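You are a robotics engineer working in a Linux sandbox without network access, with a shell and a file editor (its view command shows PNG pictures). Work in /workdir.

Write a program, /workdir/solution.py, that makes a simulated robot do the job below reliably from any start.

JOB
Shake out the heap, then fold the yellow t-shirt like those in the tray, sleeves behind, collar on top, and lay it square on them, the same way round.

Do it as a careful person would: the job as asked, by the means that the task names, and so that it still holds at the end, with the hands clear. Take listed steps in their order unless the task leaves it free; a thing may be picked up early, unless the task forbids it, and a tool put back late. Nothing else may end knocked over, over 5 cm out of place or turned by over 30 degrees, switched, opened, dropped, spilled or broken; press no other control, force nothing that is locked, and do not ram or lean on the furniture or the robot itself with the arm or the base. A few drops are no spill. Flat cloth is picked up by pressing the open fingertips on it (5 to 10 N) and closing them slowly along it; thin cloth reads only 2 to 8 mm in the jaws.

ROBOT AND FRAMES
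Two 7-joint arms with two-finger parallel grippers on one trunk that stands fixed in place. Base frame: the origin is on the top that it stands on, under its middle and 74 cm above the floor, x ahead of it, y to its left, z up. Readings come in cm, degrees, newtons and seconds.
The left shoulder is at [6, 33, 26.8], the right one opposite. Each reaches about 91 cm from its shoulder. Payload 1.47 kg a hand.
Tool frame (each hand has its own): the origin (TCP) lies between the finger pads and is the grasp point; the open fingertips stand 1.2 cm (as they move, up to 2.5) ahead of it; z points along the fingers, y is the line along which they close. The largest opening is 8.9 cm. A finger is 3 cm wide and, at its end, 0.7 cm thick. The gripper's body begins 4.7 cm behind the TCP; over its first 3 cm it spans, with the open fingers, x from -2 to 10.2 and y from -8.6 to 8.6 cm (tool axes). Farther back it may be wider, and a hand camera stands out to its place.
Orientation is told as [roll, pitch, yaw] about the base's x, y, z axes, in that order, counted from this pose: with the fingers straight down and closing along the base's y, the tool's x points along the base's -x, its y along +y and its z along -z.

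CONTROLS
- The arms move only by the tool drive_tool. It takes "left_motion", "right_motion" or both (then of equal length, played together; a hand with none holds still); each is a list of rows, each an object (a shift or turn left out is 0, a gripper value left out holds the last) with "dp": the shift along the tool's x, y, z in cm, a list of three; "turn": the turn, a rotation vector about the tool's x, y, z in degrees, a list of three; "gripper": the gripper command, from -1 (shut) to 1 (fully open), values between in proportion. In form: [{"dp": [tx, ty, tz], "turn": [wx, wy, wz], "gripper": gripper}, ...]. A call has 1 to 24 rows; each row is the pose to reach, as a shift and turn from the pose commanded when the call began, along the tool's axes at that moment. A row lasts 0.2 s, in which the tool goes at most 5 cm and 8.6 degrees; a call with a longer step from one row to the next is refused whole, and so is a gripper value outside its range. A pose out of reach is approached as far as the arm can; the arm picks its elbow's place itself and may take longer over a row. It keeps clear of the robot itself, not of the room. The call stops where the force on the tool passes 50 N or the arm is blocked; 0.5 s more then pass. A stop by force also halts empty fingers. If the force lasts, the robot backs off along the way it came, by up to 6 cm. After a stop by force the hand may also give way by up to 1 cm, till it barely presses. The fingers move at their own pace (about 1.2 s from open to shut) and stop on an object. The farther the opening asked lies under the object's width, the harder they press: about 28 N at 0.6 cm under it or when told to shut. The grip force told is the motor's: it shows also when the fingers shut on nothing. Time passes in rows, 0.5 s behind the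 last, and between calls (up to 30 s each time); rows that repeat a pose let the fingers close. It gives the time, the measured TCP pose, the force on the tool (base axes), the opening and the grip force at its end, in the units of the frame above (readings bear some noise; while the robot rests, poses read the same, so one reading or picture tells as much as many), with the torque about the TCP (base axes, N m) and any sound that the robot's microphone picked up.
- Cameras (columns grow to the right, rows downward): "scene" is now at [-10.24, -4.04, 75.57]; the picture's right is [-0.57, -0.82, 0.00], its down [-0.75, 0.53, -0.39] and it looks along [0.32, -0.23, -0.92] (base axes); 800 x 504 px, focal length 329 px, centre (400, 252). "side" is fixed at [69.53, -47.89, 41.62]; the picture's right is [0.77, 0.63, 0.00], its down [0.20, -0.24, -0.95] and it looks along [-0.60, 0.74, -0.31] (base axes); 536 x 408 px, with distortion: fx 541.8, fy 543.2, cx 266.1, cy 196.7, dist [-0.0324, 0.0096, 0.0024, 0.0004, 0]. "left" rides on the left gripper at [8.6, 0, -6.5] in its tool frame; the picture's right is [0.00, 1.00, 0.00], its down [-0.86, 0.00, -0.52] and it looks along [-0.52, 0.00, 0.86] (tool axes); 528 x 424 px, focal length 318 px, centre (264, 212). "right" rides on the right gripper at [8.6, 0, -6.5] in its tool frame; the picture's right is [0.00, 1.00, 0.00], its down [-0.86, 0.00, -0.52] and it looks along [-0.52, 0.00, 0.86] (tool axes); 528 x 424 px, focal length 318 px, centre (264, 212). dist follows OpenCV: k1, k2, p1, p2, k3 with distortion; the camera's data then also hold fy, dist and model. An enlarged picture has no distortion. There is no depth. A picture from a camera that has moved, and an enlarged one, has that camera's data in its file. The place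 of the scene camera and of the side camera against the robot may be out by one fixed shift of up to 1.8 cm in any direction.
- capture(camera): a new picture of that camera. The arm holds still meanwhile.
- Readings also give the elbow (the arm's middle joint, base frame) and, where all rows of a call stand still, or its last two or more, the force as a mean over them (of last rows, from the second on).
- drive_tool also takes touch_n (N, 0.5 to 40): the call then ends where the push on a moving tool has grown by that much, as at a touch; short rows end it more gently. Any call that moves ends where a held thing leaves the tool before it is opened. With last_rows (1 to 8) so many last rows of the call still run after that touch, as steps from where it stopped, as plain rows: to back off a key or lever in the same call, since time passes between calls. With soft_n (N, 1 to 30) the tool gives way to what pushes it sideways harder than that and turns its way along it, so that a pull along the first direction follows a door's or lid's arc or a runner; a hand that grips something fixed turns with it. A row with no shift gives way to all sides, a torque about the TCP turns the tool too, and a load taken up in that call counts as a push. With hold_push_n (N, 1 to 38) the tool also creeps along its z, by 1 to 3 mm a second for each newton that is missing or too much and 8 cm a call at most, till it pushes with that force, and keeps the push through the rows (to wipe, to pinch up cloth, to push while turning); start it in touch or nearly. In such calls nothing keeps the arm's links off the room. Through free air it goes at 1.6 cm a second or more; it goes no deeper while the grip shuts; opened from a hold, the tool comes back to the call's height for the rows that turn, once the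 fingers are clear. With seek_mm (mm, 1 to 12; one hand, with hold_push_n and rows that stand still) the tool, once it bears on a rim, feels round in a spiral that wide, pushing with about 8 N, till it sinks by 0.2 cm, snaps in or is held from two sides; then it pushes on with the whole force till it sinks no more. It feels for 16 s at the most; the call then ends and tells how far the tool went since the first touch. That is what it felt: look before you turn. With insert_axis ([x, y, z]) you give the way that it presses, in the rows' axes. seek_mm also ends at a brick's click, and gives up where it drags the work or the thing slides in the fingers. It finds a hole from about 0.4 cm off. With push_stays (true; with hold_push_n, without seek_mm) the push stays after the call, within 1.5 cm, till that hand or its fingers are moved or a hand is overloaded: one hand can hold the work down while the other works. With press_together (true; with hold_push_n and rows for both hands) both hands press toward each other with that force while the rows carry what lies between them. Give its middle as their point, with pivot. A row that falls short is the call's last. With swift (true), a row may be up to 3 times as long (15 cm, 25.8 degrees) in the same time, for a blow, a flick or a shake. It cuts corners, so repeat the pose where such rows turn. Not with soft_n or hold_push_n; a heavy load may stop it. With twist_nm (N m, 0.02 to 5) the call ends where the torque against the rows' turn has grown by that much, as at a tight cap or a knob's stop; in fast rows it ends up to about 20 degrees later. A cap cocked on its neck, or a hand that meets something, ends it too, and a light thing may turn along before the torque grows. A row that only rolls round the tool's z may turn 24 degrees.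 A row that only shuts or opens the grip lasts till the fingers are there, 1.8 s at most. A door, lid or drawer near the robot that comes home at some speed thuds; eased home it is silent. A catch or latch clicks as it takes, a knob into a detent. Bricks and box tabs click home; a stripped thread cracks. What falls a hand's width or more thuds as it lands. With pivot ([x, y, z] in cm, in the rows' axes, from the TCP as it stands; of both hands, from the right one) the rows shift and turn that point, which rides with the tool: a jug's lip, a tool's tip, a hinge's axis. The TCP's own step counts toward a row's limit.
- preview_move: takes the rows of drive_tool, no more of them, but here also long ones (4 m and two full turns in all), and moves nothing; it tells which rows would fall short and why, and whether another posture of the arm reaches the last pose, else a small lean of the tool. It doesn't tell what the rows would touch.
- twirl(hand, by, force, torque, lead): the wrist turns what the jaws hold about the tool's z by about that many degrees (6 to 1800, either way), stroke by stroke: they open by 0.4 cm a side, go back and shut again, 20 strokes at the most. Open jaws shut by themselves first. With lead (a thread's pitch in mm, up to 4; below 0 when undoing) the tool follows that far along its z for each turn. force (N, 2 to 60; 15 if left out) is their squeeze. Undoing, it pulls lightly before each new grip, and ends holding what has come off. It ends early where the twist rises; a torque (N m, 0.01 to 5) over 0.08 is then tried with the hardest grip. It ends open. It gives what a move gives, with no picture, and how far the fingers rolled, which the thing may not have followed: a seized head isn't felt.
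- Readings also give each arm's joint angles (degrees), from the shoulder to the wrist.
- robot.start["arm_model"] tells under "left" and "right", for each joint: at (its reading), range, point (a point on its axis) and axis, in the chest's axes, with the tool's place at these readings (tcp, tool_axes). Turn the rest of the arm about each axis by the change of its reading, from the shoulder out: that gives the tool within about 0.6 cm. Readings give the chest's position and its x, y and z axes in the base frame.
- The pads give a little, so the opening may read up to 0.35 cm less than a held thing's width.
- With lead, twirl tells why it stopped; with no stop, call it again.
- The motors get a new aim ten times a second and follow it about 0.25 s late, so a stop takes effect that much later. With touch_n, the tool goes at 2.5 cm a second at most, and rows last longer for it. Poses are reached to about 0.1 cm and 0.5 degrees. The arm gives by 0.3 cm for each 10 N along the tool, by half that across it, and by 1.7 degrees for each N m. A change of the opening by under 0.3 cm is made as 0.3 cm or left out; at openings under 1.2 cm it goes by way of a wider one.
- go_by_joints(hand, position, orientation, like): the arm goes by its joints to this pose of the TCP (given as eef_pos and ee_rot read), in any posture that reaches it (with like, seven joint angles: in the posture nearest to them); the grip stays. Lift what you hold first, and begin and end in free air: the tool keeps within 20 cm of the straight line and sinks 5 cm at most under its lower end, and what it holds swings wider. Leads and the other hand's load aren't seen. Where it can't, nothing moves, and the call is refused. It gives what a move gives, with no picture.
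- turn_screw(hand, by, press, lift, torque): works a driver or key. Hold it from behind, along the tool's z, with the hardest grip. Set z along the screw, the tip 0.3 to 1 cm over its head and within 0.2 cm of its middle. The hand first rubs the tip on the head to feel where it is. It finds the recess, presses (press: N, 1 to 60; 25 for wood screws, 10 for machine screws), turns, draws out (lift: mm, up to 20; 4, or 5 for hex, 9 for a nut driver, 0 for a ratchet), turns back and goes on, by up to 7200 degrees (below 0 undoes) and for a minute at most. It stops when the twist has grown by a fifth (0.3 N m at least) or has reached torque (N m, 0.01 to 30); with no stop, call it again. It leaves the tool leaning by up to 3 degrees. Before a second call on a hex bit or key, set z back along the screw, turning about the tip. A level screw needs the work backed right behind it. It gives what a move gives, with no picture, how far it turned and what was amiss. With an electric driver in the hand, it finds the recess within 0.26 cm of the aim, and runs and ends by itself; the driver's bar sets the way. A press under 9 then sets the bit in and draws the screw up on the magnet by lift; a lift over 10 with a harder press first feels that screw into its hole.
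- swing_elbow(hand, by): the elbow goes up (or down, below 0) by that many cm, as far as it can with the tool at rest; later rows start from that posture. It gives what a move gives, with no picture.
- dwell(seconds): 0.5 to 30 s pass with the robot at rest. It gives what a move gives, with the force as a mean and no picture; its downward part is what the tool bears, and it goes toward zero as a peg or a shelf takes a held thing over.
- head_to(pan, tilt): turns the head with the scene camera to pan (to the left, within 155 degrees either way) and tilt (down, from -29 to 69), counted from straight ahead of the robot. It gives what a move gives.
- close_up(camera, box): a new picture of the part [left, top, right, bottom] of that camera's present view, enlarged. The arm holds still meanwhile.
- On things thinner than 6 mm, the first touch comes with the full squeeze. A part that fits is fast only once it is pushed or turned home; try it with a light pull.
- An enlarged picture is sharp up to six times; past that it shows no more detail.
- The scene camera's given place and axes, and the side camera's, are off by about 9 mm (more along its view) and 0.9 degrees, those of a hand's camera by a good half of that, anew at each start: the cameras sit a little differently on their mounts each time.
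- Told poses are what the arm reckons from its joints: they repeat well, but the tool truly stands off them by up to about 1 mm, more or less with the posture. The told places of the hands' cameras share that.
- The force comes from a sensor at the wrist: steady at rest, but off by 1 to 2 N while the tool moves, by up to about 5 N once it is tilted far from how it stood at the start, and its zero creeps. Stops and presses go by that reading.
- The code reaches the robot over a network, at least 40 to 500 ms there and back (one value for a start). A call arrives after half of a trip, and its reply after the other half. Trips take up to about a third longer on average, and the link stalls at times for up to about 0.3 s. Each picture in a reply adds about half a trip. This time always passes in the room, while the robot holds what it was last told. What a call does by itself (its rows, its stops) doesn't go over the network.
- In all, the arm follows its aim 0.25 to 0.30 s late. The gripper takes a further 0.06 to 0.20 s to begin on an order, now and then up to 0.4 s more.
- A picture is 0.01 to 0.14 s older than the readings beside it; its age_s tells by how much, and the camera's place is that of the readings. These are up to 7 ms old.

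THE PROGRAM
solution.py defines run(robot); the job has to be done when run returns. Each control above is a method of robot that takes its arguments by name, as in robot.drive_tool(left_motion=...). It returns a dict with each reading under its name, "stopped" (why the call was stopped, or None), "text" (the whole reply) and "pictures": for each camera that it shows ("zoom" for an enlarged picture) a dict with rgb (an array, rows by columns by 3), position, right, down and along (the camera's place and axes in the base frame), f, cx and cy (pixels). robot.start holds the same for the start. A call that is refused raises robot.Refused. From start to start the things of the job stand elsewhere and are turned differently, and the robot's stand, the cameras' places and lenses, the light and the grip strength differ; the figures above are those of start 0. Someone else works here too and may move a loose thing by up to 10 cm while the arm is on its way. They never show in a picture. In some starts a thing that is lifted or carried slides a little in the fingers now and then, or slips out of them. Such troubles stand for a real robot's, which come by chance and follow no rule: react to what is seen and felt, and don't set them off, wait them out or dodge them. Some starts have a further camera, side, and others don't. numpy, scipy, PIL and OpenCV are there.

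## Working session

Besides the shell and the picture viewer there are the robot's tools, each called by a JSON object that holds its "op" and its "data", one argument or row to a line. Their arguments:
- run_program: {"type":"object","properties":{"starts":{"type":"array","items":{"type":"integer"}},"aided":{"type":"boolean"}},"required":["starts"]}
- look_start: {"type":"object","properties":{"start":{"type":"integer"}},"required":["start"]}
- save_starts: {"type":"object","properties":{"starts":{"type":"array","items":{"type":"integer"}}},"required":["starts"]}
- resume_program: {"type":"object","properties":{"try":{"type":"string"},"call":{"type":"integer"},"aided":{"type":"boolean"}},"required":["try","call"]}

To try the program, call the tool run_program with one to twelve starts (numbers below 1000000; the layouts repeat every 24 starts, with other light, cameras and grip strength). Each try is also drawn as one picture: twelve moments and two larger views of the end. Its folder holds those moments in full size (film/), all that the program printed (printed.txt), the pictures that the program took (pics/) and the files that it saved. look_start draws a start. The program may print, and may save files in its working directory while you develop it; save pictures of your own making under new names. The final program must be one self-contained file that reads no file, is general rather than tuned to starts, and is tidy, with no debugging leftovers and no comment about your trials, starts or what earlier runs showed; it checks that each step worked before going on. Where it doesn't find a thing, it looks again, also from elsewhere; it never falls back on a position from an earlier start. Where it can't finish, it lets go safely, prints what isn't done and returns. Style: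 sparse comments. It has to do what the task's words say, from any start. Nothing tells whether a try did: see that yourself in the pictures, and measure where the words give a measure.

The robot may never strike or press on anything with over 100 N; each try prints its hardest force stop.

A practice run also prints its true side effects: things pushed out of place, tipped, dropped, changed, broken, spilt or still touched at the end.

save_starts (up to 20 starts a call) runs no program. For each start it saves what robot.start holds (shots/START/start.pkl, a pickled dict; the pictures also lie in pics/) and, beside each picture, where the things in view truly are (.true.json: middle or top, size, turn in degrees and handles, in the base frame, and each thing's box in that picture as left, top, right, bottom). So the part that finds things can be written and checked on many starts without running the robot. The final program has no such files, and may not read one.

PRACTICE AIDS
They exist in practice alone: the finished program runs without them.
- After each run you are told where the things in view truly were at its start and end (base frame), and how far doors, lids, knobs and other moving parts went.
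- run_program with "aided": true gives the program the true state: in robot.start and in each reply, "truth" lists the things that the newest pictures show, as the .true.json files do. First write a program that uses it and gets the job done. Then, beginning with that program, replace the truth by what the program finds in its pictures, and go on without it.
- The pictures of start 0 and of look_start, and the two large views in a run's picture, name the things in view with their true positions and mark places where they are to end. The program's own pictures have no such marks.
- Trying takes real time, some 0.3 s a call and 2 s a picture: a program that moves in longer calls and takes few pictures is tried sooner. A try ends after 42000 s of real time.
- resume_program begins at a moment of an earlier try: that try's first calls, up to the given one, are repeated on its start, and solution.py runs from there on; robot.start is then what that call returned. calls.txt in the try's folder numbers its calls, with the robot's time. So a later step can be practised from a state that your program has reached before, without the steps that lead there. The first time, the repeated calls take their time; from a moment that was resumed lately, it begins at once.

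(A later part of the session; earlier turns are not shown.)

```bash
cd /workdir && cat src/d_job.py
```

```text
AIMS = [(0, 62), (155, 69), (-155, 69), (75, 66), (-75, 66)]
ROUNDS = 4
HALF_FOLD, ROUNDED_EDGES, TOLERANCE = 39.0, 1.0, 2.3
HEM_ZONE, SLEEVE_ZONE = (0, 8), (24, 44)


def aims_at(xy):
    """The head's aims, the likeliest for this place first."""
    return sorted(AIMS[:3], key=lambda aim: abs(wrap(aim[0] - bearing(xy)))) + AIMS[3:]


class Job:
    """Each stage looks at the shirt, then either finds its goal reached or makes one move toward it."""

    def __init__(self, robot):
        self.arms = Arms(robot)
        self.head, self.hands = Head(self.arms), Handler(self.arms)
        self.behind, self.sighted = False, set()
        self.table = self.ground = self.spreading = self.folding = self.shirt = None
        self.shaken, self.missed = False, []
        globals()["FIX"] = lambda: (self.head.correction, self.head.gains)  # DEV

    def face(self, behind, hands=HANDS):
        """Takes the hands to the front or the back, where the camera is first matched to the fingertips."""
        self.arms.park(behind, hands)
        if behind in self.sighted:
            return
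        self.sighted.add(behind)
        for x, y in ((-30, 15), (-50, 9)) if behind else ((34, 26), (52, 9)):
            goals = {hand: pose((x, y * SIDE[hand]), 14, azimuth(hand, (x, y * SIDE[hand])), (0, 35 * SIDE[hand]))
                     for hand in hands}
            self.arms.follow(self.arms.route({hand: swing(hand, self.arms.tip(hand), goal, 3)
                                              for hand, goal in goals.items()}).stages[0], 6.0)
            self.head.look(*aims_at((x, y))[0])
            for hand in hands:
                self.head.sight_fingertips(hand)
        print("calib", np.round(self.head.correction, 3).tolist(), len(self.head.sightings), np.abs(self.head.misses(self.head.correction)).max())  # DEV
        self.arms.park(behind, hands)

    def find_pile(self, near):
        for aim in aims_at(near):
            rough = find_pile(self.head.look(*aim), PILE_TOP)
            if rough and self.head.shows(rough.outline.points):
                pile = find_pile(self.head.zoom(lifted(rough.outline.points, PILE_TOP), 6), PILE_TOP)
                if pile:
                    pile.size += ROUNDED_EDGES
                    print("pile", pile.frame.origin, pile.frame.angle, pile.size)  # DEV
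                    return pile
        raise GiveUp("the pile in the tray was not found")

    def survey(self):
        self.arms.park(False)
        self.head.look()
        self.head.balance_white()
        front = self.head.wide
        near = self.find_pile((1, 0)).frame.origin
        self.behind = bool(near[0] < 5)
        self.face(self.behind)
        self.table = Table(self.head.view(front), self.head.look(*AIMS[1]) if self.behind else None)
        self.table.pile = self.find_pile(near)
        self.ground = Ground(self.table, self.behind)
        self.spreading, self.folding = self.ground.folding_places()
        print("table", self.table.front, self.table.back, self.table.left, self.table.right, "place", self.folding.origin, self.folding.angle)  # DEV
        return True

    def see(self, z=0.6, near=None):
        for aim in aims_at(self.spreading.origin if near is None else near):
            rough = find_shirt(self.head.look(*aim), self.table, z)
            if rough and self.head.shows(rough.points):
                view = self.head.zoom(lifted(rough.points, z), 4)
                print("SEE")  # DEV
                return Sight(view, find_shirt(view, self.table, z) or rough)
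        raise GiveUp("the yellow shirt was not found on the table")

    def take(self, sight, *moves, margin=-4):
        def confirm():
            if sight.has_moved(self.head.look(*self.head.aim), self.table):
                raise Setback("the shirt has been moved")
        return self.hands.take(moves, margin, confirm)

    def best_cuff(self, sight, hand, weights=1.0):
        """The score and grip of the edge that is most like a cuff, among those that suit the hand."""
        points = sight.outline.points
        fingers = points + np.multiply.outer((-2.5, 2.5), sight.outline.outward(1.5))
        open_ground = (self.table.clear(fingers).min(0) > 2) & (self.table.inside(points) > 1)
        radius = length(points - SHOULDER[hand][:2])
        scores = (sight.cuffs() + 0.01) * weights * open_ground * np.interp(radius, (16, 23, 69, 80), (0.01, 1, 1, 0.01))
        for point in self.missed:
            scores *= np.interp(length(points - point), (4, 6), (0.4, 1))
        if not open_ground.any():
            raise Spoilt("no edge of the shirt lies free")
        print("cuff", hand, scores.max(), sight.edge(scores.argmax()))  # DEV
        return scores.max(), Grip(*sight.edge(scores.argmax()))

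    def draw_out(self, sight):
        """Lifts the shirt by a cuff and lays it out on the working side; gives the hand, which keeps its hold."""
        lead, other = self.ground.sides
        hand = other if self.best_cuff(sight, other)[0] > 1.3 * self.best_cuff(sight, lead)[0] else lead
        if (sight.outline.centre[0] < -3) != self.behind:
            self.face(not self.behind, [hand])
            sight = self.see(near=sight.outline.centre)
        _, grip = self.best_cuff(sight, hand)
        self.missed.append(grip.point)
        lift, lay = self.take(sight, dragging(hand, grip, self.ground.dragging_line(hand)))
        self.hands.carry(lift, 7.0)
        self.missed.clear()
        self.hands.carry(lay, 5.0)
        return hand

    def stretch_and_shake(self):
        """Shakes the shirt out between both hands and lays it down."""
        def hanger(limit=99.0, slack=0.0):
            points = {hand: self.arms.tip(hand)[XY] for hand in self.ground.sides}
            width = min(length(np.subtract(*points.values())) - slack, limit)
            return Hanger(points, width, 30, self.spreading.moved(35))

        loose = hanger(limit=39)
        self.hands.carry(*self.hands.ways(loose.lift(-17)), 6.0)
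        self.hands.carry(*self.hands.ways(hanger().ways([(loose.goal.moved(-17), loose.height, 54)])), touch_n=3.5)
        taut = hanger(slack=2.5)
        print("span", taut.width + 2.5)  # DEV
        shake, lay = self.hands.ways(taut.shake(-17), taut.lay(-1))
        self.hands.carry(shake, 13.0)
        self.hands.carry(lay, 5.0)

    def far_cuff(self, sight, held):
        """Weights for the outline of a trailing shirt: its free cuff is at the far end, on the side of the print."""
        points, chest = sight.outline.points, sight.chest_print()
        far = length(points - held)
        weights = np.interp(far.max() - far, (2.5, 7, 20), (1, 0.15, 0.01))
        if len(chest) > 1:
            line = Frame(held, bearing(sight.outline.centre - held))
            side = np.clip(line.local(chest.mean(0))[0] / 3, -1, 1)
            weights *= np.interp(side * line.local(points)[:, 0], (-5, -1), (0.2, 1))
        return weights

    def hang_by_cuffs(self, sight):
        """Ends with the hem in view. If a corner of the hem was taken instead, the other cuff comes to lie free."""
        first = self.draw_out(sight)
        second = OTHER[first]
        wipes = {hand: 5 * side * self.spreading.u for hand, side in self.ground.sides.items()}
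        sight = self.see()
        _, grip = self.best_cuff(sight, second, self.far_cuff(sight, self.arms.tip(first)[XY]))
        for _ in range(2):
            self.take(sight, Move({second: grip}))
            self.stretch_and_shake()
            held = [self.arms.tip(hand)[XY] for hand in (first, second)]
            self.hands.release({second: wipes[second]}, 3.2)
            self.arms.park(self.behind, [second])
            sight = self.see()
            distances = [length(sight.outline.points - point) for point in held]
            score, grip = self.best_cuff(sight, second, (distances[0] > 25) & (distances[1] > 12))
            if sight.hem_side() or score < 0.6:
                break
        self.hands.release({first: wipes[first]}, 3.2)

    def hang_by_hem(self, sight, hem, ends):
        """Shakes the shirt out by its hem and lays it face down, or crosswise if the hands have to change over."""
        def move(order, goal, trail=1):
            held = dict(zip(self.ground.sides, order))
            goal = Frame(goal.moved(1.5).origin, goal.angle + 180 * (trail < 0))
            hanger = Hanger({hand: grip.point for hand, grip in held.items()}, length(ends[1] - ends[0]) - 4.2, 42, goal)
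            return Move(held, hanger.lift(20 * trail), hanger.shake(20 * trail), hanger.lay(trail))

        grips = [Grip(sight.edge_near(end - 2.4 * side * hem.u)[0], -hem.v) for end, side in zip(ends, (-1, 1))]
        grips = grips[::-1] if sight.face_up() else grips
        goal = self.spreading
        if abs(wrap(between(grips[0].point, grips[1].point).angle - self.ground.angle)) < 110:
            moves = [move(grips, goal)]
        else:
            goal = self.ground.turning_place()
            moves = [move(grips[::-1], goal, trail) for trail in (0.75, -0.75)]
        lift, shake, lay = self.take(sight, *moves)
        self.shirt, self.shaken = None, False
        self.hands.carry(lift, 6.0)
        self.hands.carry(shake, 13.0)
        self.hands.carry(lay)
        self.hands.release({hand: -2.5 * goal.v for hand in HANDS})
        self.shirt, self.shaken = goal, goal is self.spreading

    def lies_flat(self, sight):
        frame = sight.fit(self.shirt, BODY)
        misfit, sleeves = sight.misfit(frame, BODY), [sight.extent(frame, side, *SLEEVE_ZONE) for side in (-1, 1)]
        print("flat", frame.origin, frame.angle, misfit.mean(), misfit.max(), sleeves, sight.face_up())  # DEV
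        if misfit.mean() < 1.5:
            self.shirt = frame
        return (misfit.mean() < 0.6 and misfit.max() < 3 and min(sleeves) > 16.5 and not sight.face_up()
                and length(frame.place(BODY) - self.spreading.place(BODY)).max() < 7)

    def shake_out(self):
        sight = self.see()
        if self.shaken and self.lies_flat(sight):
            return True
        hem = sight.hem(self.shirt)
        print("hem", hem and hem[1].tolist(), sight.face_up())  # DEV
        if hem and self.table.clear(hem[1] - 2 * hem[0].v).min() > 0:
            try:
                return self.hang_by_hem(sight, *hem)
            except OutOfReach:
                pass
        self.shirt, self.shaken = None, False
        return self.hang_by_cuffs(sight)

    def crease(self):
        return self.table.pile.size[0] / 2 - 0.1

    def follow_shirt(self, sight):
        """Refits the shirt's frame to those of its edges that are not folded in."""
        model = [BODY[np.abs(BODY[:, 0]) < self.crease() - 1]]
        model += [BODY[side * BODY[:, 0] > 15] for side in (-1, 1) if sight.extent(self.shirt, side, 15, 22) > 14]
        self.shirt = sight.fit(self.shirt, np.vstack(model), 3.0)
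        misfit = sight.misfit(self.shirt, model[0])
        print("fit", self.shirt.origin, self.shirt.angle, misfit.mean(), misfit.max(), np.array([[sight.extent(self.shirt, s, *b) for b in ((0, 5), (10, 20), (24, 32), (32, 44))] for s in (-1, 1)]).round(1).tolist())  # DEV
        if misfit.mean() > 1.0:
            raise Spoilt("the shirt has lost its shape")

    def side_grips(self, sight, side):
        """Grips on the sleeve and beside the hem, as far as these still lie out."""
        shirt, grips = self.shirt, []
        u, v = sight.outermost(shirt, side, *SLEEVE_ZONE)
        if u > self.crease() + 3:
            edge, normal = sight.edge_near(shirt.place((side * u, np.clip(v - 2, 31, 33.5) if u > 16.4 else v)))
            grips.append(Grip(edge, normal + 0.5 * side * shirt.u, 1.6))
        u = sight.extent(shirt, side, 2.5, 4.5)
        if grips and u > self.crease() + 4:
            grips.append(Grip(shirt.place((side * u, 3.5)), side * shirt.u, 1.9))
        return grips

    def fold_side(self, sight, side, grips):
        """Folds with both hands if they reach, else with the nearer one, the sleeve first."""
        def arcs(shirt, points, raised=0.7):
            ways = {}
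            for hand, point in points.items():
                u, v = shirt.local(point)
                end = shirt.place((side * (2 * crease + (0.4 if v > 20 else -1.6) - raised / 10) - u, v))
                ways[hand] = fold_arc(point, end, 2.5 if v > 20 else 1.9, raised)
            return ways

        def move(hands):
            held = dict(zip(hands, grips))
            if not draw:
                return Move(held, arcs(shirt, {hand: grip.point for hand, grip in held.items()}))
            ways = {hand: drawing(grip.point, draw * side * shirt.u) for hand, grip in held.items()}
            ends = {hand: way[-1][XY] for hand, way in ways.items()}
            return Move(held, ways, arcs(shirt.moved(0, side * draw), ends, DRAW_HEIGHT))

        shirt, crease, stages = self.shirt, self.crease(), None
        draw = side * shirt.local(self.folding.origin)[0]
        draw = min(draw, DRAW + 2) * (draw > 4)
        if len(grips) == 2:
            with contextlib.suppress(OutOfReach):
                stages = self.take(sight, move(HANDS), move(HANDS[::-1]), margin=-2 if draw else 1.5)
        if not stages:
            draw = 0
            stages = self.take(sight, *(move([hand]) for hand in HANDS))
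        print("side", side, list(stages[0]), [shirt.local(g.point) for g in grips], draw, crease)  # DEV
        self.shirt = shirt.moved(0, side * draw)
        self.hands.carry(stages[0])
        if draw:
            trailing_edges = shirt.local(sight.outline.points[::4])
            trailing_edges = trailing_edges[np.abs(side * trailing_edges[:, 0] + 6) < 11]
            self.shirt = self.see().fit(self.shirt, trailing_edges, 3.0)
            print("drawn", shirt.local(self.shirt.origin), self.shirt.angle - shirt.angle)  # DEV
            points = {hand: self.arms.tip(hand)[XY] for hand in HANDS}
            self.hands.carry(*self.hands.ways(arcs(self.shirt, points, DRAW_HEIGHT)))
        self.hands.release({hand: -3.5 * side * shirt.u for hand in stages[0]})

    def fold_corner(self, sight, side):
        """Folds in a corner of the hem that did not follow the sleeve."""
        shirt = self.shirt
        u, v = sight.outermost(shirt, side, *HEM_ZONE)
        grip = Grip(*sight.edge_near(shirt.place((side * u, v + 2.5))), 1.9)
        grip.opening += 1
        arc = fold_arc(grip.point, shirt.place((side * (2 * self.crease() - 14.8), 3.2)), 1.9,
                       turn=wrap(bearing(side * shirt.u) - bearing(grip.normal)))
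        ways, = self.take(sight, *(Move({hand: grip}, {hand: arc}) for hand in HANDS))
        print("corner", side, u, v, list(ways))  # DEV
        self.hands.carry(ways)
        self.hands.release({hand: -3.5 * side * shirt.u for hand in ways})

    def fold_sides(self):
        sight = self.see()
        self.follow_shirt(sight)
        first = int(np.sign(self.spreading.local(self.folding.origin)[0]))
        for side in (first, -first):
            grips = self.side_grips(sight, side)
            if grips:
                return self.fold_side(sight, side, grips)
            waist = sight.extent(self.shirt, side, 15, 22)
            if sight.extent(self.shirt, side, *HEM_ZONE) > min(waist, self.crease()) + 2.2:
                return self.fold_corner(sight, side)
        return True

    def is_packet(self, packet):
        print("packet", packet.frame.origin, packet.frame.angle, packet.size, packet.fill)  # DEV
        return np.abs(packet.size - self.table.pile.size).max() < TOLERANCE and packet.fill > 0.84

    def fold_in_half(self):
        sight = self.see(1.2)
        if self.is_packet(Packet(sight.outline, self.shirt.angle)):
            return True
        self.follow_shirt(sight)
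        shirt = self.shirt
        grips = {hand: Grip(shirt.place((side * (sight.extent(shirt, side, 1, 6) - 2.6), 0)), -shirt.v, 2.6, 8)
                 for hand, side in self.ground.sides.items()}
        shoulders = [side * sight.extent(shirt, side, 30, 42) for side in (-1, 1)]
        apart = length(np.subtract(*(grip.point for grip in grips.values())))
        apart = np.clip(np.ptp(shoulders) - 5.2, apart - 1.5, apart)
        arcs = {hand: fold_arc(grips[hand].point, shirt.place((np.mean(shoulders) + side * apart / 2, 2.6 + HALF_FOLD)), 3)
                for hand, side in self.ground.sides.items()}
        self.hands.carry(*self.take(sight, Move(grips, arcs)))
        self.hands.release({hand: 2.5 * shirt.v for hand in grips})

    def stack(self):
        """Takes the packet at its fold and lays it over onto the pile, which brings the collar on top."""
        pile = self.table.pile = self.find_pile(self.table.pile.frame.origin)
        sight = self.see(1.2)
        packet = Packet(sight.outline, self.shirt.angle)
        if not self.is_packet(packet):
            raise Spoilt("the folded shirt has come apart")
        fold = packet.frame.moved(-packet.size[1] / 2)
        grips = {hand: Grip(fold.place((side * (sight.extent(fold, side, 1, 6) - 2.4), 0)), -fold.v, 4, 8, 0.9)
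                 for hand, side in self.ground.sides.items()}
        points = {hand: grip.point for hand, grip in grips.items()}
        goal = Frame(pile.frame.place((0, 4.5 - pile.size[1] / 2)), pile.frame.angle + 180)
        hanger = Hanger(points, length(np.subtract(*points.values())), 20.5, goal)
        peel, lay = self.take(sight, Move(grips, hanger.peel(-hanger.drop), hanger.lay(-1, PILE_TOP + 2.1)))
        print("stack end", [w[-1] for w in lay.values()])  # DEV
        if min(self.arms.width(hand) for hand in HANDS) < 0.5:
            self.hands.release({hand: -2 * fold.v for hand in HANDS}, 3.2)
            raise Setback("not all layers are in the fingers")
        self.hands.carry(peel)
        self.hands.carry(lay, 2.5)
        self.hands.release({hand: 3 * goal.v for hand in grips})
        return True

    def pat_down(self):
        pile = self.table.pile
        self.arms.park(self.behind)
        for place in ((0, 1), (-4.5, -8), (4.5, -8)):
            with contextlib.suppress(OutOfReach):
                self.hands.pat(pile.frame.place(place), pile.frame.angle, PILE_TOP)
        self.arms.park(self.behind)
        return True

    def inspect(self):
        pile = self.table.pile
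        laid = self.see(PILE_TOP + 2, pile.frame.origin).on_pile(pile)
        local = pile.frame.local(laid.outline.points)
        edges = np.array([-local.min(0), local.max(0)]) - pile.size / 2
        print("edges", edges.ravel(), laid.frame.angle - pile.frame.angle, laid.size, laid.fill)  # DEV
        if np.abs(edges).max() > TOLERANCE + 0.3 or abs(wrap(laid.frame.angle - pile.frame.angle)) > 10 or laid.fill < 0.8:
            raise Spoilt("the shirt does not lie square on the pile")
        return True

    def clear_pile(self):
        """Takes the shirt back to the table if it lies on the pile, pinching it well away from the tray's rim."""
        pile = self.table.pile
        outline = self.see(PILE_TOP + 2, pile.frame.origin).outline
        spots = pile.frame.place(grid((-4, 5), (-6, 7), 2.0).reshape(-1, 2))
        depths = -outline.outside(spots)
        if depths.max() < 1.5:
            return True
        grip = Grip(spots[depths.argmax()] + 2 * pile.frame.v, pile.frame.v, 3.5, 0, PILE_TOP + 1.5)
        lift, lay = self.hands.take([dragging(hand, grip, self.ground.dragging_line(hand)) for hand in HANDS], -4)
        self.hands.carry(lift, 7.0)
        self.hands.carry(lay, 5.0)
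        self.hands.release({hand: (0, 0) for hand in lay}, 3.2)

    def let_go(self):
        """Lays down whatever hangs from the hands, then opens and lifts them."""
        hanging = [hand for hand in self.ground.sides if self.hands.holds(hand) and self.arms.tip(hand)[Z] > 10][:1] \
            if self.ground else []
        for hand in sorted(HANDS, key=lambda hand: hand in hanging):
            with contextlib.suppress(Setback):
                if hand in hanging:
                    tip, line = self.arms.tip(hand), self.ground.dragging_line(hand)
                    turn = azimuth(hand, line.place((0, DIAGONAL / 2))) - tip[HEADING]
                    self.arms.park(self.behind, [OTHER[hand]])
                    for ways in self.hands.ways(*trailing(hand, pose(tip, tip[Z], 0), line, turn)):
                        self.arms.follow(ways, 6.0)
            with contextlib.suppress(Setback):
                if self.hands.holds(hand) or self.arms.tip(hand)[Z] < 10:
                    self.hands.release({hand: (0, 0)})

    def complete(self, stage, moves):
        for _ in range(moves + 1):
            print("STAGE", stage.__name__)  # DEV
            try:
                if stage():
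                    return
            except Setback as setback:
                print(f"Trying again: {setback}.")
                self.let_go()
            self.arms.park(self.behind)
            checkpoint(self, stage)  # DEV
        raise Spoilt("a step failed again and again")

    def work(self):
        self.complete(self.survey, 2)
        stages = [(self.clear_pile, 3), (self.shake_out, 10), (self.fold_sides, 7), (self.fold_in_half, 3),
                  (self.stack, 3), (self.pat_down, 1), (self.inspect, 0)]
        for first in [1] + [0] * (ROUNDS - 1):
            try:
                for stage, moves in stages[first:]:
                    if skip(stage): continue  # DEV
                    self.complete(stage, moves)
                return
            except Spoilt as spoilt:
                print(f"Starting over: {spoilt}.")
                restart(self)  # DEV
                self.shaken = False
        raise GiveUp("the shirt would not fold neatly")


def run(robot):
    job = Job(robot)
    try:
        job.work()
        print("The shirt is folded and lies on the pile.")
    except (GiveUp, Spoilt, robot.Refused) as reason:
        job.let_go()
        job.arms.park(job.behind)
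        print(f"The shirt is not neatly folded on the pile: {reason}.")
```

```bash
cd /workdir && cat src/a_motion.py
```

```text
"""Shake out a heaped t-shirt, fold it and stack it on the pile in the tray.

Units are cm, degrees and newtons, in the robot's base frame.
"""
import contextlib
import itertools
import re

import cv2
import numpy as np
from scipy import ndimage
from scipy.optimize import least_squares
from scipy.spatial import cKDTree
from scipy.spatial.transform import Rotation

HANDS = ("left", "right")
OTHER = {"left": "right", "right": "left"}
SIDE = {"left": 1, "right": -1}
SHOULDER = {hand: np.array([6.0, 33.0 * SIDE[hand], 26.8]) for hand in HANDS}
UPPER_ARM, FOREARM, WRIST_OFFSET, HAND_LENGTH = 29.8, 35.1, 7.6, 24.7
FULL_OPENING = 8.9
TOOL_DOWN = np.diag([-1.0, 1.0, -1.0])

# A pose is [x, y, z, heading of the tool's x, lean of the wrist to x and to y, opening].
XY, Z, HEADING, LEAN, OPENING = slice(0, 2), 2, 3, slice(4, 6), 6


class Setback(Exception):
    """A step did not work; the job can go on from a fresh look."""


class OutOfReach(Setback):
    """The arms cannot do a move; nothing has been moved."""


class Spoilt(Exception):
    """The shirt has to be shaken out again."""


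class GiveUp(Exception):
    """The job cannot be finished."""


def unit(vector):
    vector = np.asarray(vector, float)
    return vector / np.maximum(np.linalg.norm(vector, axis=-1, keepdims=True), 1e-9)


def length(vector):
    return np.linalg.norm(vector, axis=-1)


def direction(angle):
    return np.stack([np.cos(np.radians(angle)), np.sin(np.radians(angle))], -1)


def bearing(vector):
    vector = np.asarray(vector, float)
    return np.degrees(np.arctan2(vector[..., 1], vector[..., 0]))


def wrap(angle):
    return (angle + 180) % 360 - 180


def lifted(xy, z):
    xy = np.asarray(xy, float)
    return np.concatenate([xy, np.full(xy.shape[:-1] + (1,), float(z))], -1)


def pose(xy, z, heading, lean=(0, 0), opening=0.0):
    return np.array([xy[0], xy[1], z, heading, lean[0], lean[1], opening], float)


def altered(base, xy=None, z=None, heading=None, lean=None, opening=None):
    result = base.copy()
    for index, value in ((XY, xy), (Z, z), (HEADING, heading), (LEAN, lean), (OPENING, opening)):
        if value is not None:
            result[index] = value
    return result


def tool_axes(poses):
    lean = np.radians(length(poses[..., LEAN]))[..., None]
    tool_z = -np.concatenate([np.sin(lean) * unit(poses[..., LEAN]), np.cos(lean)], -1)
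    tool_x = unit(np.cross(tool_z, lifted(direction(poses[..., HEADING] + 90), 0)))
    return np.stack([tool_x, np.cross(tool_z, tool_x), tool_z], -1)


def tip_reach(opening):
    """How far the fingertips stand ahead of the TCP."""
    return 5.5 * np.sqrt(1 - (opening / 11 - 0.164) ** 2) - 3.0


def at_tips(poses, sign=1):
    """Poses of the TCP as poses of the point between the fingertips, or back with sign -1."""
    result = np.array(poses, float)
    result[..., :3] += sign * tip_reach(result[..., OPENING:]) * tool_axes(result)[..., 2]
    return result


def azimuth(hand, xy):
    """Bearing from the shoulder, continuous on the way through the robot's middle."""
    inward = -70 * SIDE[hand]
    return wrap(bearing(np.asarray(xy)[..., :2] - SHOULDER[hand][:2]) - inward) + inward


def rest_pose(hand, behind=False):
    x, y, z = (-20, 27, 34) if behind else (30, 50, 24)
    return pose((x, y * SIDE[hand]), z, azimuth(hand, (x, y * SIDE[hand])), opening=3.0)


def swing(hand, start, goal, count=6):
    """Way points from start to goal round the arm's own column, tucked in where they pass the mast."""
    def polar(at):
        return np.r_[azimuth(hand, at), length(at[XY] - SHOULDER[hand][:2]), at[2:]]

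    knots, marks = [polar(start), polar(goal)], [0, 1]
    behind = [abs(knot[0]) > 105 for knot in knots]
    if behind[0] != behind[1]:
        turns = [knot[HEADING] - knot[0] for knot in knots]
        for share, angle in zip((1 / 3, 2 / 3), (135, 75) if behind[0] else (75, 135)):
            angle *= -SIDE[hand]
            knots.insert(-1, pose((angle, 19.5), max(start[Z], goal[Z]), angle + np.interp(share, (0, 1), turns),
                                  opening=goal[OPENING]))
        marks = np.linspace(0, 1, 4)
    way = np.stack([np.interp(np.linspace(0, 1, count + 1)[1:], marks, column) for column in np.transpose(knots)], -1)
    way[:, XY] = SHOULDER[hand][:2] + way[:, 1:2] * direction(way[:, 0])
    return list(way)


def subdivide(ways, step, turn):
    """Cuts the hands' ways (start included) into common rows."""
    ways = {hand: np.array(way) for hand, way in ways.items()}
    need = 1e-3
    for way in ways.values():
        change = np.diff(way, axis=0)
        axes = tool_axes(way[:-1] + np.multiply.outer(np.linspace(0, 1, 13), change))
        cosines = (np.sum(axes[1:] * axes[:-1], axis=(-1, -2)) - 1) / 2
        angle = 12 * np.degrees(np.arccos(np.clip(cosines, -1, 1))).max(0)
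        need = np.maximum(need, np.maximum(length(change[:, :3]) / step, angle / turn))
    marks = np.concatenate([i + np.arange(1, n + 1) / n for i, n in enumerate(np.ceil(need))])
    return {hand: np.stack([np.interp(marks, np.arange(len(way)), column) for column in way.T], -1)
            for hand, way in ways.items()}


def arm_spheres(hand, poses):
    """A rough sphere model of the arm with its elbow up, and its margin to the joint limits."""
    axes = tool_axes(poses)
    tool_x, tool_y, tool_z = axes[..., 0], axes[..., 1], axes[..., 2]
    tcp, shoulder = poses[:, :3], SHOULDER[hand]
    top = tcp - HAND_LENGTH * tool_z
    outward = unit((top - shoulder) * (1, 1, 0))
    across = np.cross((0, 0, 1), outward)
    offset = unit(np.cross(across, tool_z))
    for _ in range(2):
        wrist = top + WRIST_OFFSET * offset
        span = length(wrist - shoulder)[:, None]
        line = unit(wrist - shoulder)
        foot = np.clip((span ** 2 + UPPER_ARM ** 2 - FOREARM ** 2) / (2 * span), -29, 29)
        up = unit(np.cross(line, across))
        elbow = shoulder + foot * line + np.sqrt(UPPER_ARM ** 2 - foot ** 2) * up
        forearm = unit(elbow - wrist)
        forearm = unit(forearm + 0.23 * np.cross(across, forearm))
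        offset = unit(forearm - tool_z * np.sum(forearm * tool_z, -1, keepdims=True) + 0.1 * offset)
    roll = np.degrees(np.arccos(np.clip(-np.sum(offset * tool_x, -1), -1, 1)))
    roll = np.maximum(roll, np.abs(poses[:, HEADING] - azimuth(hand, top)) - 30)
    bend = np.degrees(np.arccos(np.clip(-np.sum(forearm * tool_z, -1), -1, 1)))
    downward = np.degrees(np.arcsin(np.clip(np.sum(np.cross(forearm, across) * tool_z, -1), -1, 1)))
    limits = np.min([span[:, 0] - 12.5, 64.5 - span[:, 0], (172 - roll) / 6, (bend - 10) / 3,
                     downward / 3 + 1, (200 - np.abs(azimuth(hand, top))) / 3], axis=0)
    body = tcp - 8 * tool_z
    spheres = [(tcp, 2.5), (body + 4 * tool_y, 3.5), (body - 4 * tool_y, 3.5),
               (body + 10 * tool_x, 2.8), (tcp - 16 * tool_z, 4.5), (top, 5), (wrist, 5.5)]
    spheres += [(wrist + share * (elbow - wrist), 5.5) for share in (0.25, 0.5, 0.75, 1)]
    spheres += [((elbow + shoulder) / 2, 7)]
    return np.stack([np.c_[centre, np.full(len(poses), radius)] for centre, radius in spheres], 1), limits


MAST = np.array([(0, 0, 2, 4.8), (3, 0, 8, 3), (-7, 0, 6, 4), (-12.2, 0, 76.5, 6)]
                + [(np.interp(z, (12, 28, 42, 56, 70), (-0.4, -5, -7.3, -6.9, -13.4)), 0, z,
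                    np.interp(z, (12, 28, 42, 56, 70), (1.4, 2.3, 0.1, 6.2, 3.1))) for z in range(12, 70, 5)])
MAST_BERTH = np.outer((0, 0, 0, 0, 0, -0.9, 2.2, 2, -0.7, -1, 5.5, 0), (0, 0, 0, 1))
COLUMNS = {hand: np.array([(*SHOULDER[hand][:2], z, r) for z, r in ((2, 6.5), (10, 6), (18, 6), (27, 9))])
           for hand in HANDS}
LEANS = np.vstack([(0, 0)] + [size * direction(np.arange(count) * 360 / count)
                              for size, count in ((9, 8), (18, 12), (28, 12), (42, 12), (60, 12))])


def gap(spheres, others):
    spheres, others = spheres[..., :, None, :].astype(np.float32), others[..., None, :, :].astype(np.float32)
    apart = np.sqrt(sum((spheres[..., axis] - others[..., axis]) ** 2 for axis in range(3)))
    return (apart - spheres[..., 3] - others[..., 3]).min(axis=(-1, -2))


def arm_room(hand, poses):
    """The arm's spheres, and its least room in cm to the trunk, the table and the joint limits."""
    spheres, limits = arm_spheres(hand, poses.reshape(-1, 7))
    height = (spheres[:, 1:, 2] - spheres[:, 1:, 3]).min(1)
    room = np.min([limits, 2 * height - 3, gap(spheres + MAST_BERTH, MAST), gap(spheres, COLUMNS[OTHER[hand]]),
                   gap(spheres[:, :6], COLUMNS[hand])], axis=0)
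    return spheres.reshape(poses.shape[:-1] + (-1, 4)), room.reshape(poses.shape[:-1])


def cheapest_chain(costs, changes):
    total, trail = costs[0], []
    for cost in costs[1:]:
        trail.append((total + changes).argmin(1))
        total = (total + changes).min(1) + cost
    chain = [total.argmin()]
    for before in trail[::-1]:
        chain.append(before[chain[-1]])
    return chain[::-1]


class Posture:
    """The leans open to one hand along a way of its fingertips; the first pose is kept as it is."""

    def __init__(self, hand, tips):
        options = np.repeat(np.array(tips)[:, None], len(LEANS), 1)
        pinching = (options[..., Z] < 4) & (options[..., OPENING] > 3.5)
        closing = direction(options[..., HEADING] + 90)
        rocking = np.sum(closing * LEANS, -1)
        options[..., LEAN] += LEANS - (pinching * np.clip(rocking, -7, 7))[..., None] * closing
        self.options = at_tips(options.reshape(-1, 7), -1).reshape(options.shape)
        self.spheres, self.room = arm_room(hand, self.options)
        self.effort = length(LEANS) / 60 + (length(LEANS) / 60) ** 2 + pinching * ((rocking / 13) ** 4 + (length(LEANS) / 30) ** 4)
        self.effort[0, 1:] = 1e6
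        self.doubt = 1.5 * pinching[:, :1]

    def choose(self, other=None):
        room = self.room if other is None else np.minimum(self.room, gap(self.spheres, other[:, None]))
        costs = self.effort + np.maximum(3 + self.doubt - room, 0) ** 2 / 2
        self.chain = np.arange(len(costs)), cheapest_chain(costs, (length(LEANS - LEANS[:, None]) / 25) ** 2)
        self.way, self.margins, self.cost = self.options[self.chain], room[self.chain], costs[self.chain][1:].sum()
        return self.spheres[self.chain]

    def distrust(self, index):
        """Asks for more room round a pose that the arm turned out not to reach."""
        self.doubt[max(index - 1, 1):index + 2] += 2
        self.effort[index, self.chain[1][index]] += 10


class Route:
    """Ways for the hands' postures, cut into stages, with the tools leant so that the arms keep clear."""

    def __init__(self, starts, postures, counts):
        self.starts, self.postures, self.counts = starts, postures, counts
        spheres = {hand: postures[hand].choose() if hand in postures else arm_room(hand, starts[hand][None])[0]
                   for hand in HANDS}
        for hand in [*postures, *postures][:2 * len(postures) - 1]:
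            spheres[hand] = postures[hand].choose(spheres[OTHER[hand]])
        cuts = np.cumsum([1, *counts])
        self.ways = {hand: posture.way for hand, posture in postures.items()}
        self.stages = [{hand: list(way[start:end]) for hand, way in self.ways.items()}
                       for start, end in zip(cuts, cuts[1:])]
        self.margin = min(posture.margins[1:].min() for posture in postures.values())
        self.cost = sum(posture.cost for posture in postures.values())

    def replanned(self):
        return Route(self.starts, self.postures, self.counts)

    def landmarks(self, count):
        """The indices of the poses that best describe the route."""
        points = np.hstack([way[:, :6] * (1, 1, 1, 0.15, 0.4, 0.4) for way in self.ways.values()])
        kept = list(range(len(points)))
        while len(kept) > count + 1:
            before, at, after = points[kept[:-2]], points[kept[1:-1]], points[kept[2:]]
            del kept[1 + np.argmin(length(at - before) + length(after - at) - 0.9 * length(after - before))]
        return kept[1:]


class Arms:
    """Moves the hands along ways, which are lists of poses, one list a hand."""

    def __init__(self, robot):
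        self.robot = robot
        self.state = robot.start
        self.opening = {hand: self.width(hand) for hand in HANDS}

    def call(self, name, **arguments):
        reply = getattr(self.robot, name)(**arguments)
        if "left_eef_pos" in reply:
            self.state = reply
        return reply

    def width(self, hand):
        return self.state[hand + "_width"]

    def force(self, hand):
        return np.array(self.state[hand + "_ft_force"], float)

    def at(self, hand):
        """The commanded pose: the measured one less what the arm gives under its load."""
        turn = Rotation.from_euler("xyz", self.state[hand + "_ee_rot"], degrees=True)
        axes = turn.as_matrix() @ TOOL_DOWN
        position = np.array(self.state[hand + "_eef_pos"]) - 0.025 * self.force(hand)
        lean = unit(-axes[:2, 2]) * np.degrees(np.arccos(np.clip(-axes[2, 2], -1, 1)))
        near = azimuth(hand, position) + SIDE[hand] * self.state[hand + "_joint angles"][6]
        return pose(position, position[2], near + wrap(bearing(axes[:, 0]) - near), lean, self.opening[hand])

    def motions(self, rows):
        result = {}
        for hand, poses in rows.items():
            start = self.at(hand)
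            frame = tool_axes(start)
            shifts = (poses[:, :3] - start[:3]) @ frame
            turns = Rotation.from_matrix(frame.T @ tool_axes(poses)).as_rotvec(degrees=True)
            grips = np.clip(2 * poses[:, OPENING] / FULL_OPENING - 1, -1, 1)
            result[hand + "_motion"] = [{"dp": dp.tolist(), "turn": turn.tolist(), "gripper": float(grip)}
                                        for dp, turn, grip in zip(shifts, turns, grips)]
        return result

    def follow(self, ways, step=4.0, **options):
        """Step is the travel a row; longer ones are run swiftly. A row that falls short is skipped."""
        if step > 4.2:
            options["swift"] = True
        skips = 0
        while any(len(way) for way in ways.values()):
            rows = subdivide({hand: [self.at(hand), *way] for hand, way in ways.items()},
                             step, min(2.2 * step, 22) if step > 4.2 else 7.0)
            total = len(next(iter(rows.values())))
            count = -(-total // -(-total // 24))
            try:
                reply = self.call("drive_tool", **self.motions({hand: rows[hand][:count] for hand in rows}), **options)
            except self.robot.Refused as refusal:
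                raise Setback(f"a move was refused: {refusal}")
            short = re.search(r"out of reach[^:]*: row (\d+)", reply["text"])
            if short and int(short[1]) < count:
                count, skips = int(short[1]), skips + 1
            self.opening.update({hand: poses[count - 1, OPENING] for hand, poses in rows.items()})
            if reply["stopped"] and "touch_n" in options:
                return
            if reply["stopped"] or skips > 6:
                raise Setback(reply["stopped"] or "the way is out of reach")
            ways = {hand: poses[count:] for hand, poses in rows.items()}
        if any(length(self.at(hand)[XY] - poses[-1, XY]) > 2 for hand, poses in rows.items()):
            raise Setback("a hand did not arrive")

    def vetted(self, route, tries=6):
        """The route, replanned till the robot's own preview finds it in reach, or None."""
        for _ in range(tries):
            route = route.replanned()
            marks = route.landmarks(24)
            try:
                reply = self.call("preview_move", **self.motions({hand: way[marks] for hand, way in route.ways.items()}))
            except self.robot.Refused:
                return route if route.margin > 0 else None
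            short = re.findall(r"(left|right) hand would fall short: row (\d+)", reply["text"])
            if not short:
                return route
            for hand, row in short:
                print("short", hand, marks[int(row) - 1], route.ways[hand][marks[int(row) - 1]], route.postures[hand].margins[marks[int(row) - 1]])  # DEV
                route.postures[hand].distrust(marks[int(row) - 1])
        return None

    def poses(self):
        return {hand: self.at(hand) for hand in HANDS}

    def tip(self, hand):
        return at_tips(self.at(hand))

    def route(self, tips):
        postures = {hand: Posture(hand, [self.tip(hand), *way]) for hand, way in tips.items()}
        return Route(self.poses(), postures, [len(next(iter(tips.values())))])

    def park(self, behind, hands=HANDS):
        """Takes the hands out of the camera's way, elbows up and wrists unwound."""
        goals = {hand: rest_pose(hand, behind) for hand in hands}
        far = [hand for hand in hands if length(self.at(hand)[:4] - goals[hand][:4]) > 3]
        while far:
            ways = {hand: swing(hand, self.tip(hand), at_tips(goals[hand])) for hand in far}
            route = self.route(ways)
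            if route.margin < 2:
                route = max([route] + [self.route({hand: ways[hand]}) for hand in far], key=lambda r: r.margin)
            try:
                self.follow(route.stages[0], 9.0)
            except Setback:
                pass
            far = [hand for hand in far if hand not in route.stages[0]]
        for hand, goal in goals.items():
            angles = self.state[hand + "_joint angles"]
            if max(abs(angles[2]), abs(angles[4])) > 25 or length(self.at(hand)[:4] - goal[:4]) > 10:
                self.go_by_joints(hand, goal, (-SIDE[hand] * goal[HEADING], -35, 0, 140, 0, 75, 0))

    def spare_mast(self, hand):
        """Swings the elbow of an arm that reaches past the mast away from it."""
        angles = np.array(self.state[hand + "_joint angles"])
        turn = min(angles[2] + 12, 158 - angles[0])
        if angles[0] > 90 and abs(self.state[hand + "_elbow"][1]) < 27.5 and turn > 8:
            self.go_by_joints(hand, self.at(hand), angles + turn * np.array([1, 0, -1, 0, 0, 0, 0]))

    def go_by_joints(self, hand, goal, like):
        orientation = Rotation.from_matrix(tool_axes(goal) @ TOOL_DOWN).as_euler("xyz", degrees=True)
        with contextlib.suppress(self.robot.Refused):
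            self.call("go_by_joints", hand=hand, position=goal[:3].tolist(), orientation=orientation.tolist(),
                      like=[float(angle) for angle in like])
```

```bash
cd /workdir && cat src/c_moves.py
```

```text
class Grip:
    """A pinch at the cloth's edge: one finger stays on the cloth, the other sweeps the edge in."""

    def __init__(self, edge, normal, depth=2.1, lean=4.0, z=0.7):
        self.normal, self.lean, self.z = unit(normal), lean, z
        self.point = np.asarray(edge) - depth * self.normal
        self.opening = depth + 2.2

    def headings(self, hand):
        middle = azimuth(hand, self.point)
        turns = wrap(bearing(self.normal) + np.array([90, -90]) - middle)
        return middle + turns[np.abs(turns) < 160]

    def descent(self, heading):
        xy = self.point + self.normal * self.opening / 2
        return [pose(xy, self.z + height, heading, self.lean * self.normal, self.opening) for height in (11, 3.5, 1, 0)]


class Move:
    """Grips, and stages of fingertip poses to follow from them, whose headings count from the grips'."""

    def __init__(self, grips, *stages):
        self.grips, self.stages = grips, stages

    def routes(self, starts):
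        def posture(hand, heading):
            start, descent = at_tips(starts[hand]), self.grips[hand].descent(heading)
            onward = [altered(tip, heading=tip[HEADING] + heading) for stage in self.stages for tip in stage[hand]]
            return Posture(hand, [start] + swing(hand, start, descent[0]) + descent[1:] + onward)

        counts = [6, 1, 2] + [len(next(iter(stage.values()))) for stage in self.stages]
        choices = [[posture(hand, heading) for heading in grip.headings(hand)] for hand, grip in self.grips.items()]
        return [Route(starts, dict(zip(self.grips, postures)), counts) for postures in itertools.product(*choices)]


def fold_arc(start, end, height, raised=0.7, turn=0.0):
    """The way of an edge, held at the height raised, that is folded over from start to end."""
    shares = np.linspace(0, 1, 9)[1:]
    rise = 0.37 * length(end - start) * np.abs(np.sin(np.pi * shares)) ** 0.9 * (1 - 0.3 * shares)
    heights = np.maximum(0.7 + shares * (height - 0.7) + rise, raised + shares * (height - raised))
    return [pose(start + share * (end - start), z, min(2 * share, 1) * turn) for share, z in zip(shares, heights)]


def drawing(start, shift):
    """Draws the cloth along by its edge, which is held higher than the tray's rim."""
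    return [pose(start + share * shift, z, 0) for share, z in ((0.15, 2.5), (0.5, DRAW_HEIGHT), (1, DRAW_HEIGHT))]


# Distance from the end and height, as shares of the hanging length, that lay cloth down without a ruck.
LAYING = np.array([(1, 1.02), (0.78, 0.82), (0.52, 0.55), (0.28, 0.28), (0.1, 0.09), (0, 0)])
SHAKING = np.array([(8, -3), (8, -3), (-4, 1), (-4, 1)] * 2 + [(0, 0)] * 2)
DIAGONAL, DRAG, DRAW, DRAW_HEIGHT = 48, 6, 9, 5


def trailing(hand, start, line, turn):
    """One hand lifts the shirt clear from its start, then lays it out along the line's v."""
    rise = [altered(start, z=z) for z in (max(start[Z], 35), DIAGONAL + 11)]
    lay = [pose(line.place((0, DRAG + along)), 3 + up, turn) for along, up in LAYING * DIAGONAL]
    return ({hand: [start] + rise + swing(hand, rise[-1], altered(lay[0], z=DIAGONAL + 8))},
            {hand: lay + [pose(line.origin, 1.5, turn)]})


def dragging(hand, grip, line):
    """Laying the shirt against the way that the gripped edge faced turns it over."""
    swung = azimuth(hand, line.place((0, DIAGONAL))) - azimuth(hand, grip.point)
    turn = swung + np.clip(wrap(line.angle - bearing(grip.normal) - swung), -100, 100)
    return Move({hand: grip}, *trailing(hand, pose(grip.point - 2 * grip.normal, 14, 0), line, turn))


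class Hanger:
    """Two hands, the first on the side of -u, that hold cloth which hangs down from them by drop."""

    def __init__(self, points, width, drop, goal):
        self.sides = dict(zip(points, (-1, 1)))
        self.width, self.drop, self.goal, self.height = width, drop, goal, drop + 8
        self.spread = length(np.subtract(*points.values()))
        frame = between(*points.values())
        self.frame = Frame(frame.origin, goal.angle + wrap(frame.angle - goal.angle))

    def ways(self, stations):
        """Each station is a frame, a height and the hands' distance."""
        return {hand: [pose(frame.place((side * width / 2, 0)), z, frame.angle - self.frame.angle)
                       for frame, z, width in stations] for hand, side in self.sides.items()}

    def lift(self, along):
        return self.ways([(self.frame.toward(self.goal.moved(along), far), high * self.height,
                           self.spread + far * (self.width - self.spread))
                          for far, high in ((0.08, 0.2), (0.25, 0.5), (0.5, 0.8), (0.75, 0.95), (1, 1))])

    def peel(self, along):
        """Up and over the cloth, then round to the goal."""
        up = [(self.frame.moved(far * self.drop), high * self.height, self.width)
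              for far, high in ((0.05, 0.14), (0.28, 0.38), (0.6, 0.68), (0.7, 1))]
        return self.ways(up + [(up[-1][0].toward(self.goal.moved(along), share), self.height + 1, self.width)
                               for share in (0.25, 0.5, 0.75, 1)])

    def shake(self, along):
        return self.ways([(self.goal.moved(along + far), self.height + up, self.width) for far, up in SHAKING])

    def lay(self, trail, z=1.0):
        """Down to the goal; trail is the share of the cloth that is drawn out along its v, or against it."""
        return self.ways([(self.goal.moved(trail * far), z + up, self.width) for far, up in LAYING * self.drop])


class Ground:
    """Finds where on the table the shirt has room and the hands can work upright."""

    def __init__(self, table, behind):
        self.table = table
        self.angle = 180 if behind else 0
        self.sides = dict(zip(HANDS[::-1] if behind else HANDS, (-1, 1)))
        self.frame = Frame((0, 0), self.angle)
        points = self.frame.place(grid((-48, 49), (0, 91), 3.0))
        self.leans = {}
        for hand in HANDS:
            tips = np.zeros(points.shape[:2] + (len(LEANS), 7))
            tips[..., XY], tips[..., HEADING], tips[..., LEAN] = points[:, :, None], azimuth(hand, points)[..., None], LEANS
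            room = arm_room(hand, at_tips(tips.reshape(-1, 7), -1))[1].reshape(tips.shape[:-1])
            self.leans[hand] = np.min(length(LEANS) + 6 * np.maximum(3 - room, 0), -1)

    def effort(self, hand, xy):
        cells = (self.frame.local(np.atleast_2d(xy)) + (48, 0)).T / 3
        return (ndimage.map_coordinates(self.leans[hand], cells, order=1, cval=200) / 15) ** 2

    def crowding(self, xy):
        return np.sum(np.maximum([1 - self.table.inside(xy).min(), 1.5 - self.table.clear(xy).min()], 0) ** 2)

    def folding_places(self):
        """The frames where the shirt is spread, hem toward the robot, and where its first fold draws it to."""
        near = -int(np.sign(self.frame.local(self.table.pile.frame.origin)[0]) < 0) or 1
        crossing = next(hand for hand, side in self.sides.items() if side == near)
        spread = np.vstack([BODY[::2], (22, 27), (-22, 27), (22, 36), (-22, 36)])
        drawn = np.c_[near * np.minimum(near * spread[:, 0], 13.5), spread[:, 1]]

        def cost(frame):
            before = frame.moved(0, -near * DRAW)
            return (self.crowding(before.place(spread)) + self.crowding(frame.place(drawn))
                    + ((frame.angle - self.angle) / 30) ** 2 + (self.frame.local(frame.origin)[0] / 30) ** 2
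                    + min(self.effort(crossing, frame.place((-16 * near, 3)))[0], 4)
                    + sum(self.effort(hand, frame.place(np.array([(8, -3), (7, 37)]) * (side, 1))).sum()
                          + self.effort(hand, before.place((side * 13.5, 0)))[0] for hand, side in self.sides.items()))

        origins = self.frame.place(grid((-18, 19), (15, 31), 1.5)).reshape(-1, 2)
        best = min((Frame(origin, self.angle + turn) for origin in origins for turn in range(-24, 25, 6)), key=cost)
        return best.moved(0, -near * DRAW), best

    def turning_place(self):
        """A crosswise frame for the shirt, in which either hand reaches either end of the hem."""
        def cost(frame):
            work = frame.place([(-13.5, 0), (13.5, 0)])
            return (self.crowding(frame.place(BODY[::2])) + sum(self.effort(hand, work).sum() for hand in HANDS)
                    + (length(self.frame.local(frame.place((0, 20))) - (0, 38)) / 20) ** 2)

        origins = self.frame.place(grid((-24, 25), (26, 52), 2.0)).reshape(-1, 2)
        return min((Frame(origin, self.angle + turn) for origin in origins for turn in (-90, 90)), key=cost)

    def dragging_line(self, hand):
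        """The frame where this hand ends with the shirt trailing along v, toward the other hand."""
        footprint = np.vstack([grid((-10, 11), (12, 58), 5.0).reshape(-1, 2), (-4, -2), (4, -2)])

        def cost(line):
            return (self.crowding(line.place(footprint))
                    + self.effort(hand, line.place([(0, 0), (0, DIAGONAL + DRAG)])).sum() / 2
                    + self.effort(OTHER[hand], line.place([(-7, 45), (7, 45)])).sum()
                    + (length(self.frame.local(line.place((0, 24))) - (0, 40)) / 20) ** 2)

        middles = self.frame.place(grid((-18, 19), (30, 60), 3.0)).reshape(-1, 2)
        return min((Frame(middle, self.angle + self.sides[hand] * turn).moved(-24)
                    for middle in middles for turn in range(60, 136, 10)), key=cost)


class Handler:
    """Takes hold of cloth, moves it and lets it go."""

    def __init__(self, arms):
        self.arms = arms

    def holds(self, hand):
        return self.arms.opening[hand] < 1 and self.arms.width(hand) > 0.08

    def check(self, hands):
        if not all(self.holds(hand) for hand in hands):
            raise Setback("the cloth is not in the fingers")

    def choose(self, moves, margin):
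        """The easiest of the moves that the arms can do with the fingers upright enough to pinch."""
        plans = [(move, route) for move in moves for route in move.routes(self.arms.poses()) if route.margin > margin]
        for move, route in sorted(plans, key=lambda plan: plan[1].cost)[:5]:
            route = self.arms.vetted(route)
            if route and all(posture.effort[posture.chain][9] < 4 for posture in route.postures.values()):
                print("take margin", route.margin, {h[0]: w[-1] for h, w in route.stages[2].items()})  # DEV
                return move, route
        raise OutOfReach("the cloth is out of reach")

    def take(self, moves, margin, confirm=lambda: None):
        """Pinches the cloth, if confirm finds it still in place, and gives the ways of the move's stages."""
        move, route = self.choose(moves, margin)
        self.arms.follow(route.stages[0], 8.0)
        for hand in move.grips:
            self.arms.spare_mast(hand)
        confirm()
        self.arms.follow(route.stages[1], 8.0)
        confirm()
        self.arms.follow(route.stages[2], touch_n=12)
        if any(self.arms.tip(hand)[Z] > grip.z + 1.5 for hand, grip in move.grips.items()):
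            raise Setback("the fingers met something above the cloth")
        closing = {}
        for hand, grip in move.grips.items():
            at = self.arms.at(hand)
            shut = at_tips(altered(at_tips(at), xy=grip.point, opening=0), -1)
            closing[hand] = [at + share * (altered(shut, z=at[Z]) - at) for share in np.r_[0, np.linspace(0, 1, 7)]]
        try:
            self.arms.follow(closing, hold_push_n=6)
        except Setback:
            self.arms.follow({hand: way[-1:] for hand, way in closing.items()})
        self.check(closing)
        print("widths", [self.arms.width(h) for h in closing])  # DEV
        return route.stages[3:]

    def carry(self, ways, step=4.0, **options):
        self.arms.follow(ways, step, **options)
        self.check(ways)

    def ways(self, *stages):
        """The ways for stages of fingertip poses whose headings count from the present ones."""
        postures = {hand: Posture(hand, [self.arms.tip(hand)] + [
            altered(tip, heading=tip[HEADING] + self.arms.at(hand)[HEADING]) for stage in stages for tip in stage[hand]])
            for hand in stages[0]}
        route = Route(self.arms.poses(), postures, [len(next(iter(stage.values()))) for stage in stages])
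        return (self.arms.vetted(route) or route).stages

    def release(self, wipes, play=1.9):
        """Opens the fingers by the play and strokes the pinched edge out along the given shifts."""
        tips = {}
        for hand, wipe in wipes.items():
            tip, opening = self.arms.tip(hand), self.arms.width(hand) + play
            hooked = max(-tip[LEAN] @ unit(wipe), 0) / 30
            tips[hand] = [pose(tip[XY] + far * np.asarray(wipe), tip[Z] + up + min(up, 1) * hooked, 0, opening=opening)
                          for far, up in ((0, 0.3), (0, 0.6), (0.6 - 0.15 * hooked, 1), (1, 3.3), (1, 11))]
        self.arms.follow(*self.ways(tips))

    def reach(self, tips, hands=HANDS):
        """Takes the hand that follows the fingertip poses best, either way round, to the first; gives the rest."""
        def route(hand, turn):
            way = [altered(tip, heading=tip[HEADING] + turn) for tip in tips]
            posture = Posture(hand, [self.arms.tip(hand)] + swing(hand, self.arms.tip(hand), way[0]) + way[1:])
            return Route(self.arms.poses(), {hand: posture}, [6, len(tips) - 1])

        routes = [route(hand, turn) for hand in hands for turn in range(-540, 541, 180)
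                  if abs(tips[0][HEADING] + turn - azimuth(hand, tips[0])) < 160]
        best = self.arms.vetted(min(routes, key=lambda route: route.cost))
        if best is None or best.margin < 0:
            raise OutOfReach("the cloth is out of reach")
        self.arms.follow(best.stages[0], 7.0)
        return best.stages[1]

    def pat(self, xy, heading, z):
        """Presses the cloth lightly down with the open fingertips."""
        way = self.reach([pose(xy, z + height, heading, opening=5) for height in (12, 5.5, 0.3)])
        (hand, (above, down)), = way.items()
        self.arms.follow({hand: [above]})
        self.arms.follow({hand: [down]}, touch_n=3)
        self.arms.follow({hand: [altered(above, z=above[Z] + 4)]})
```

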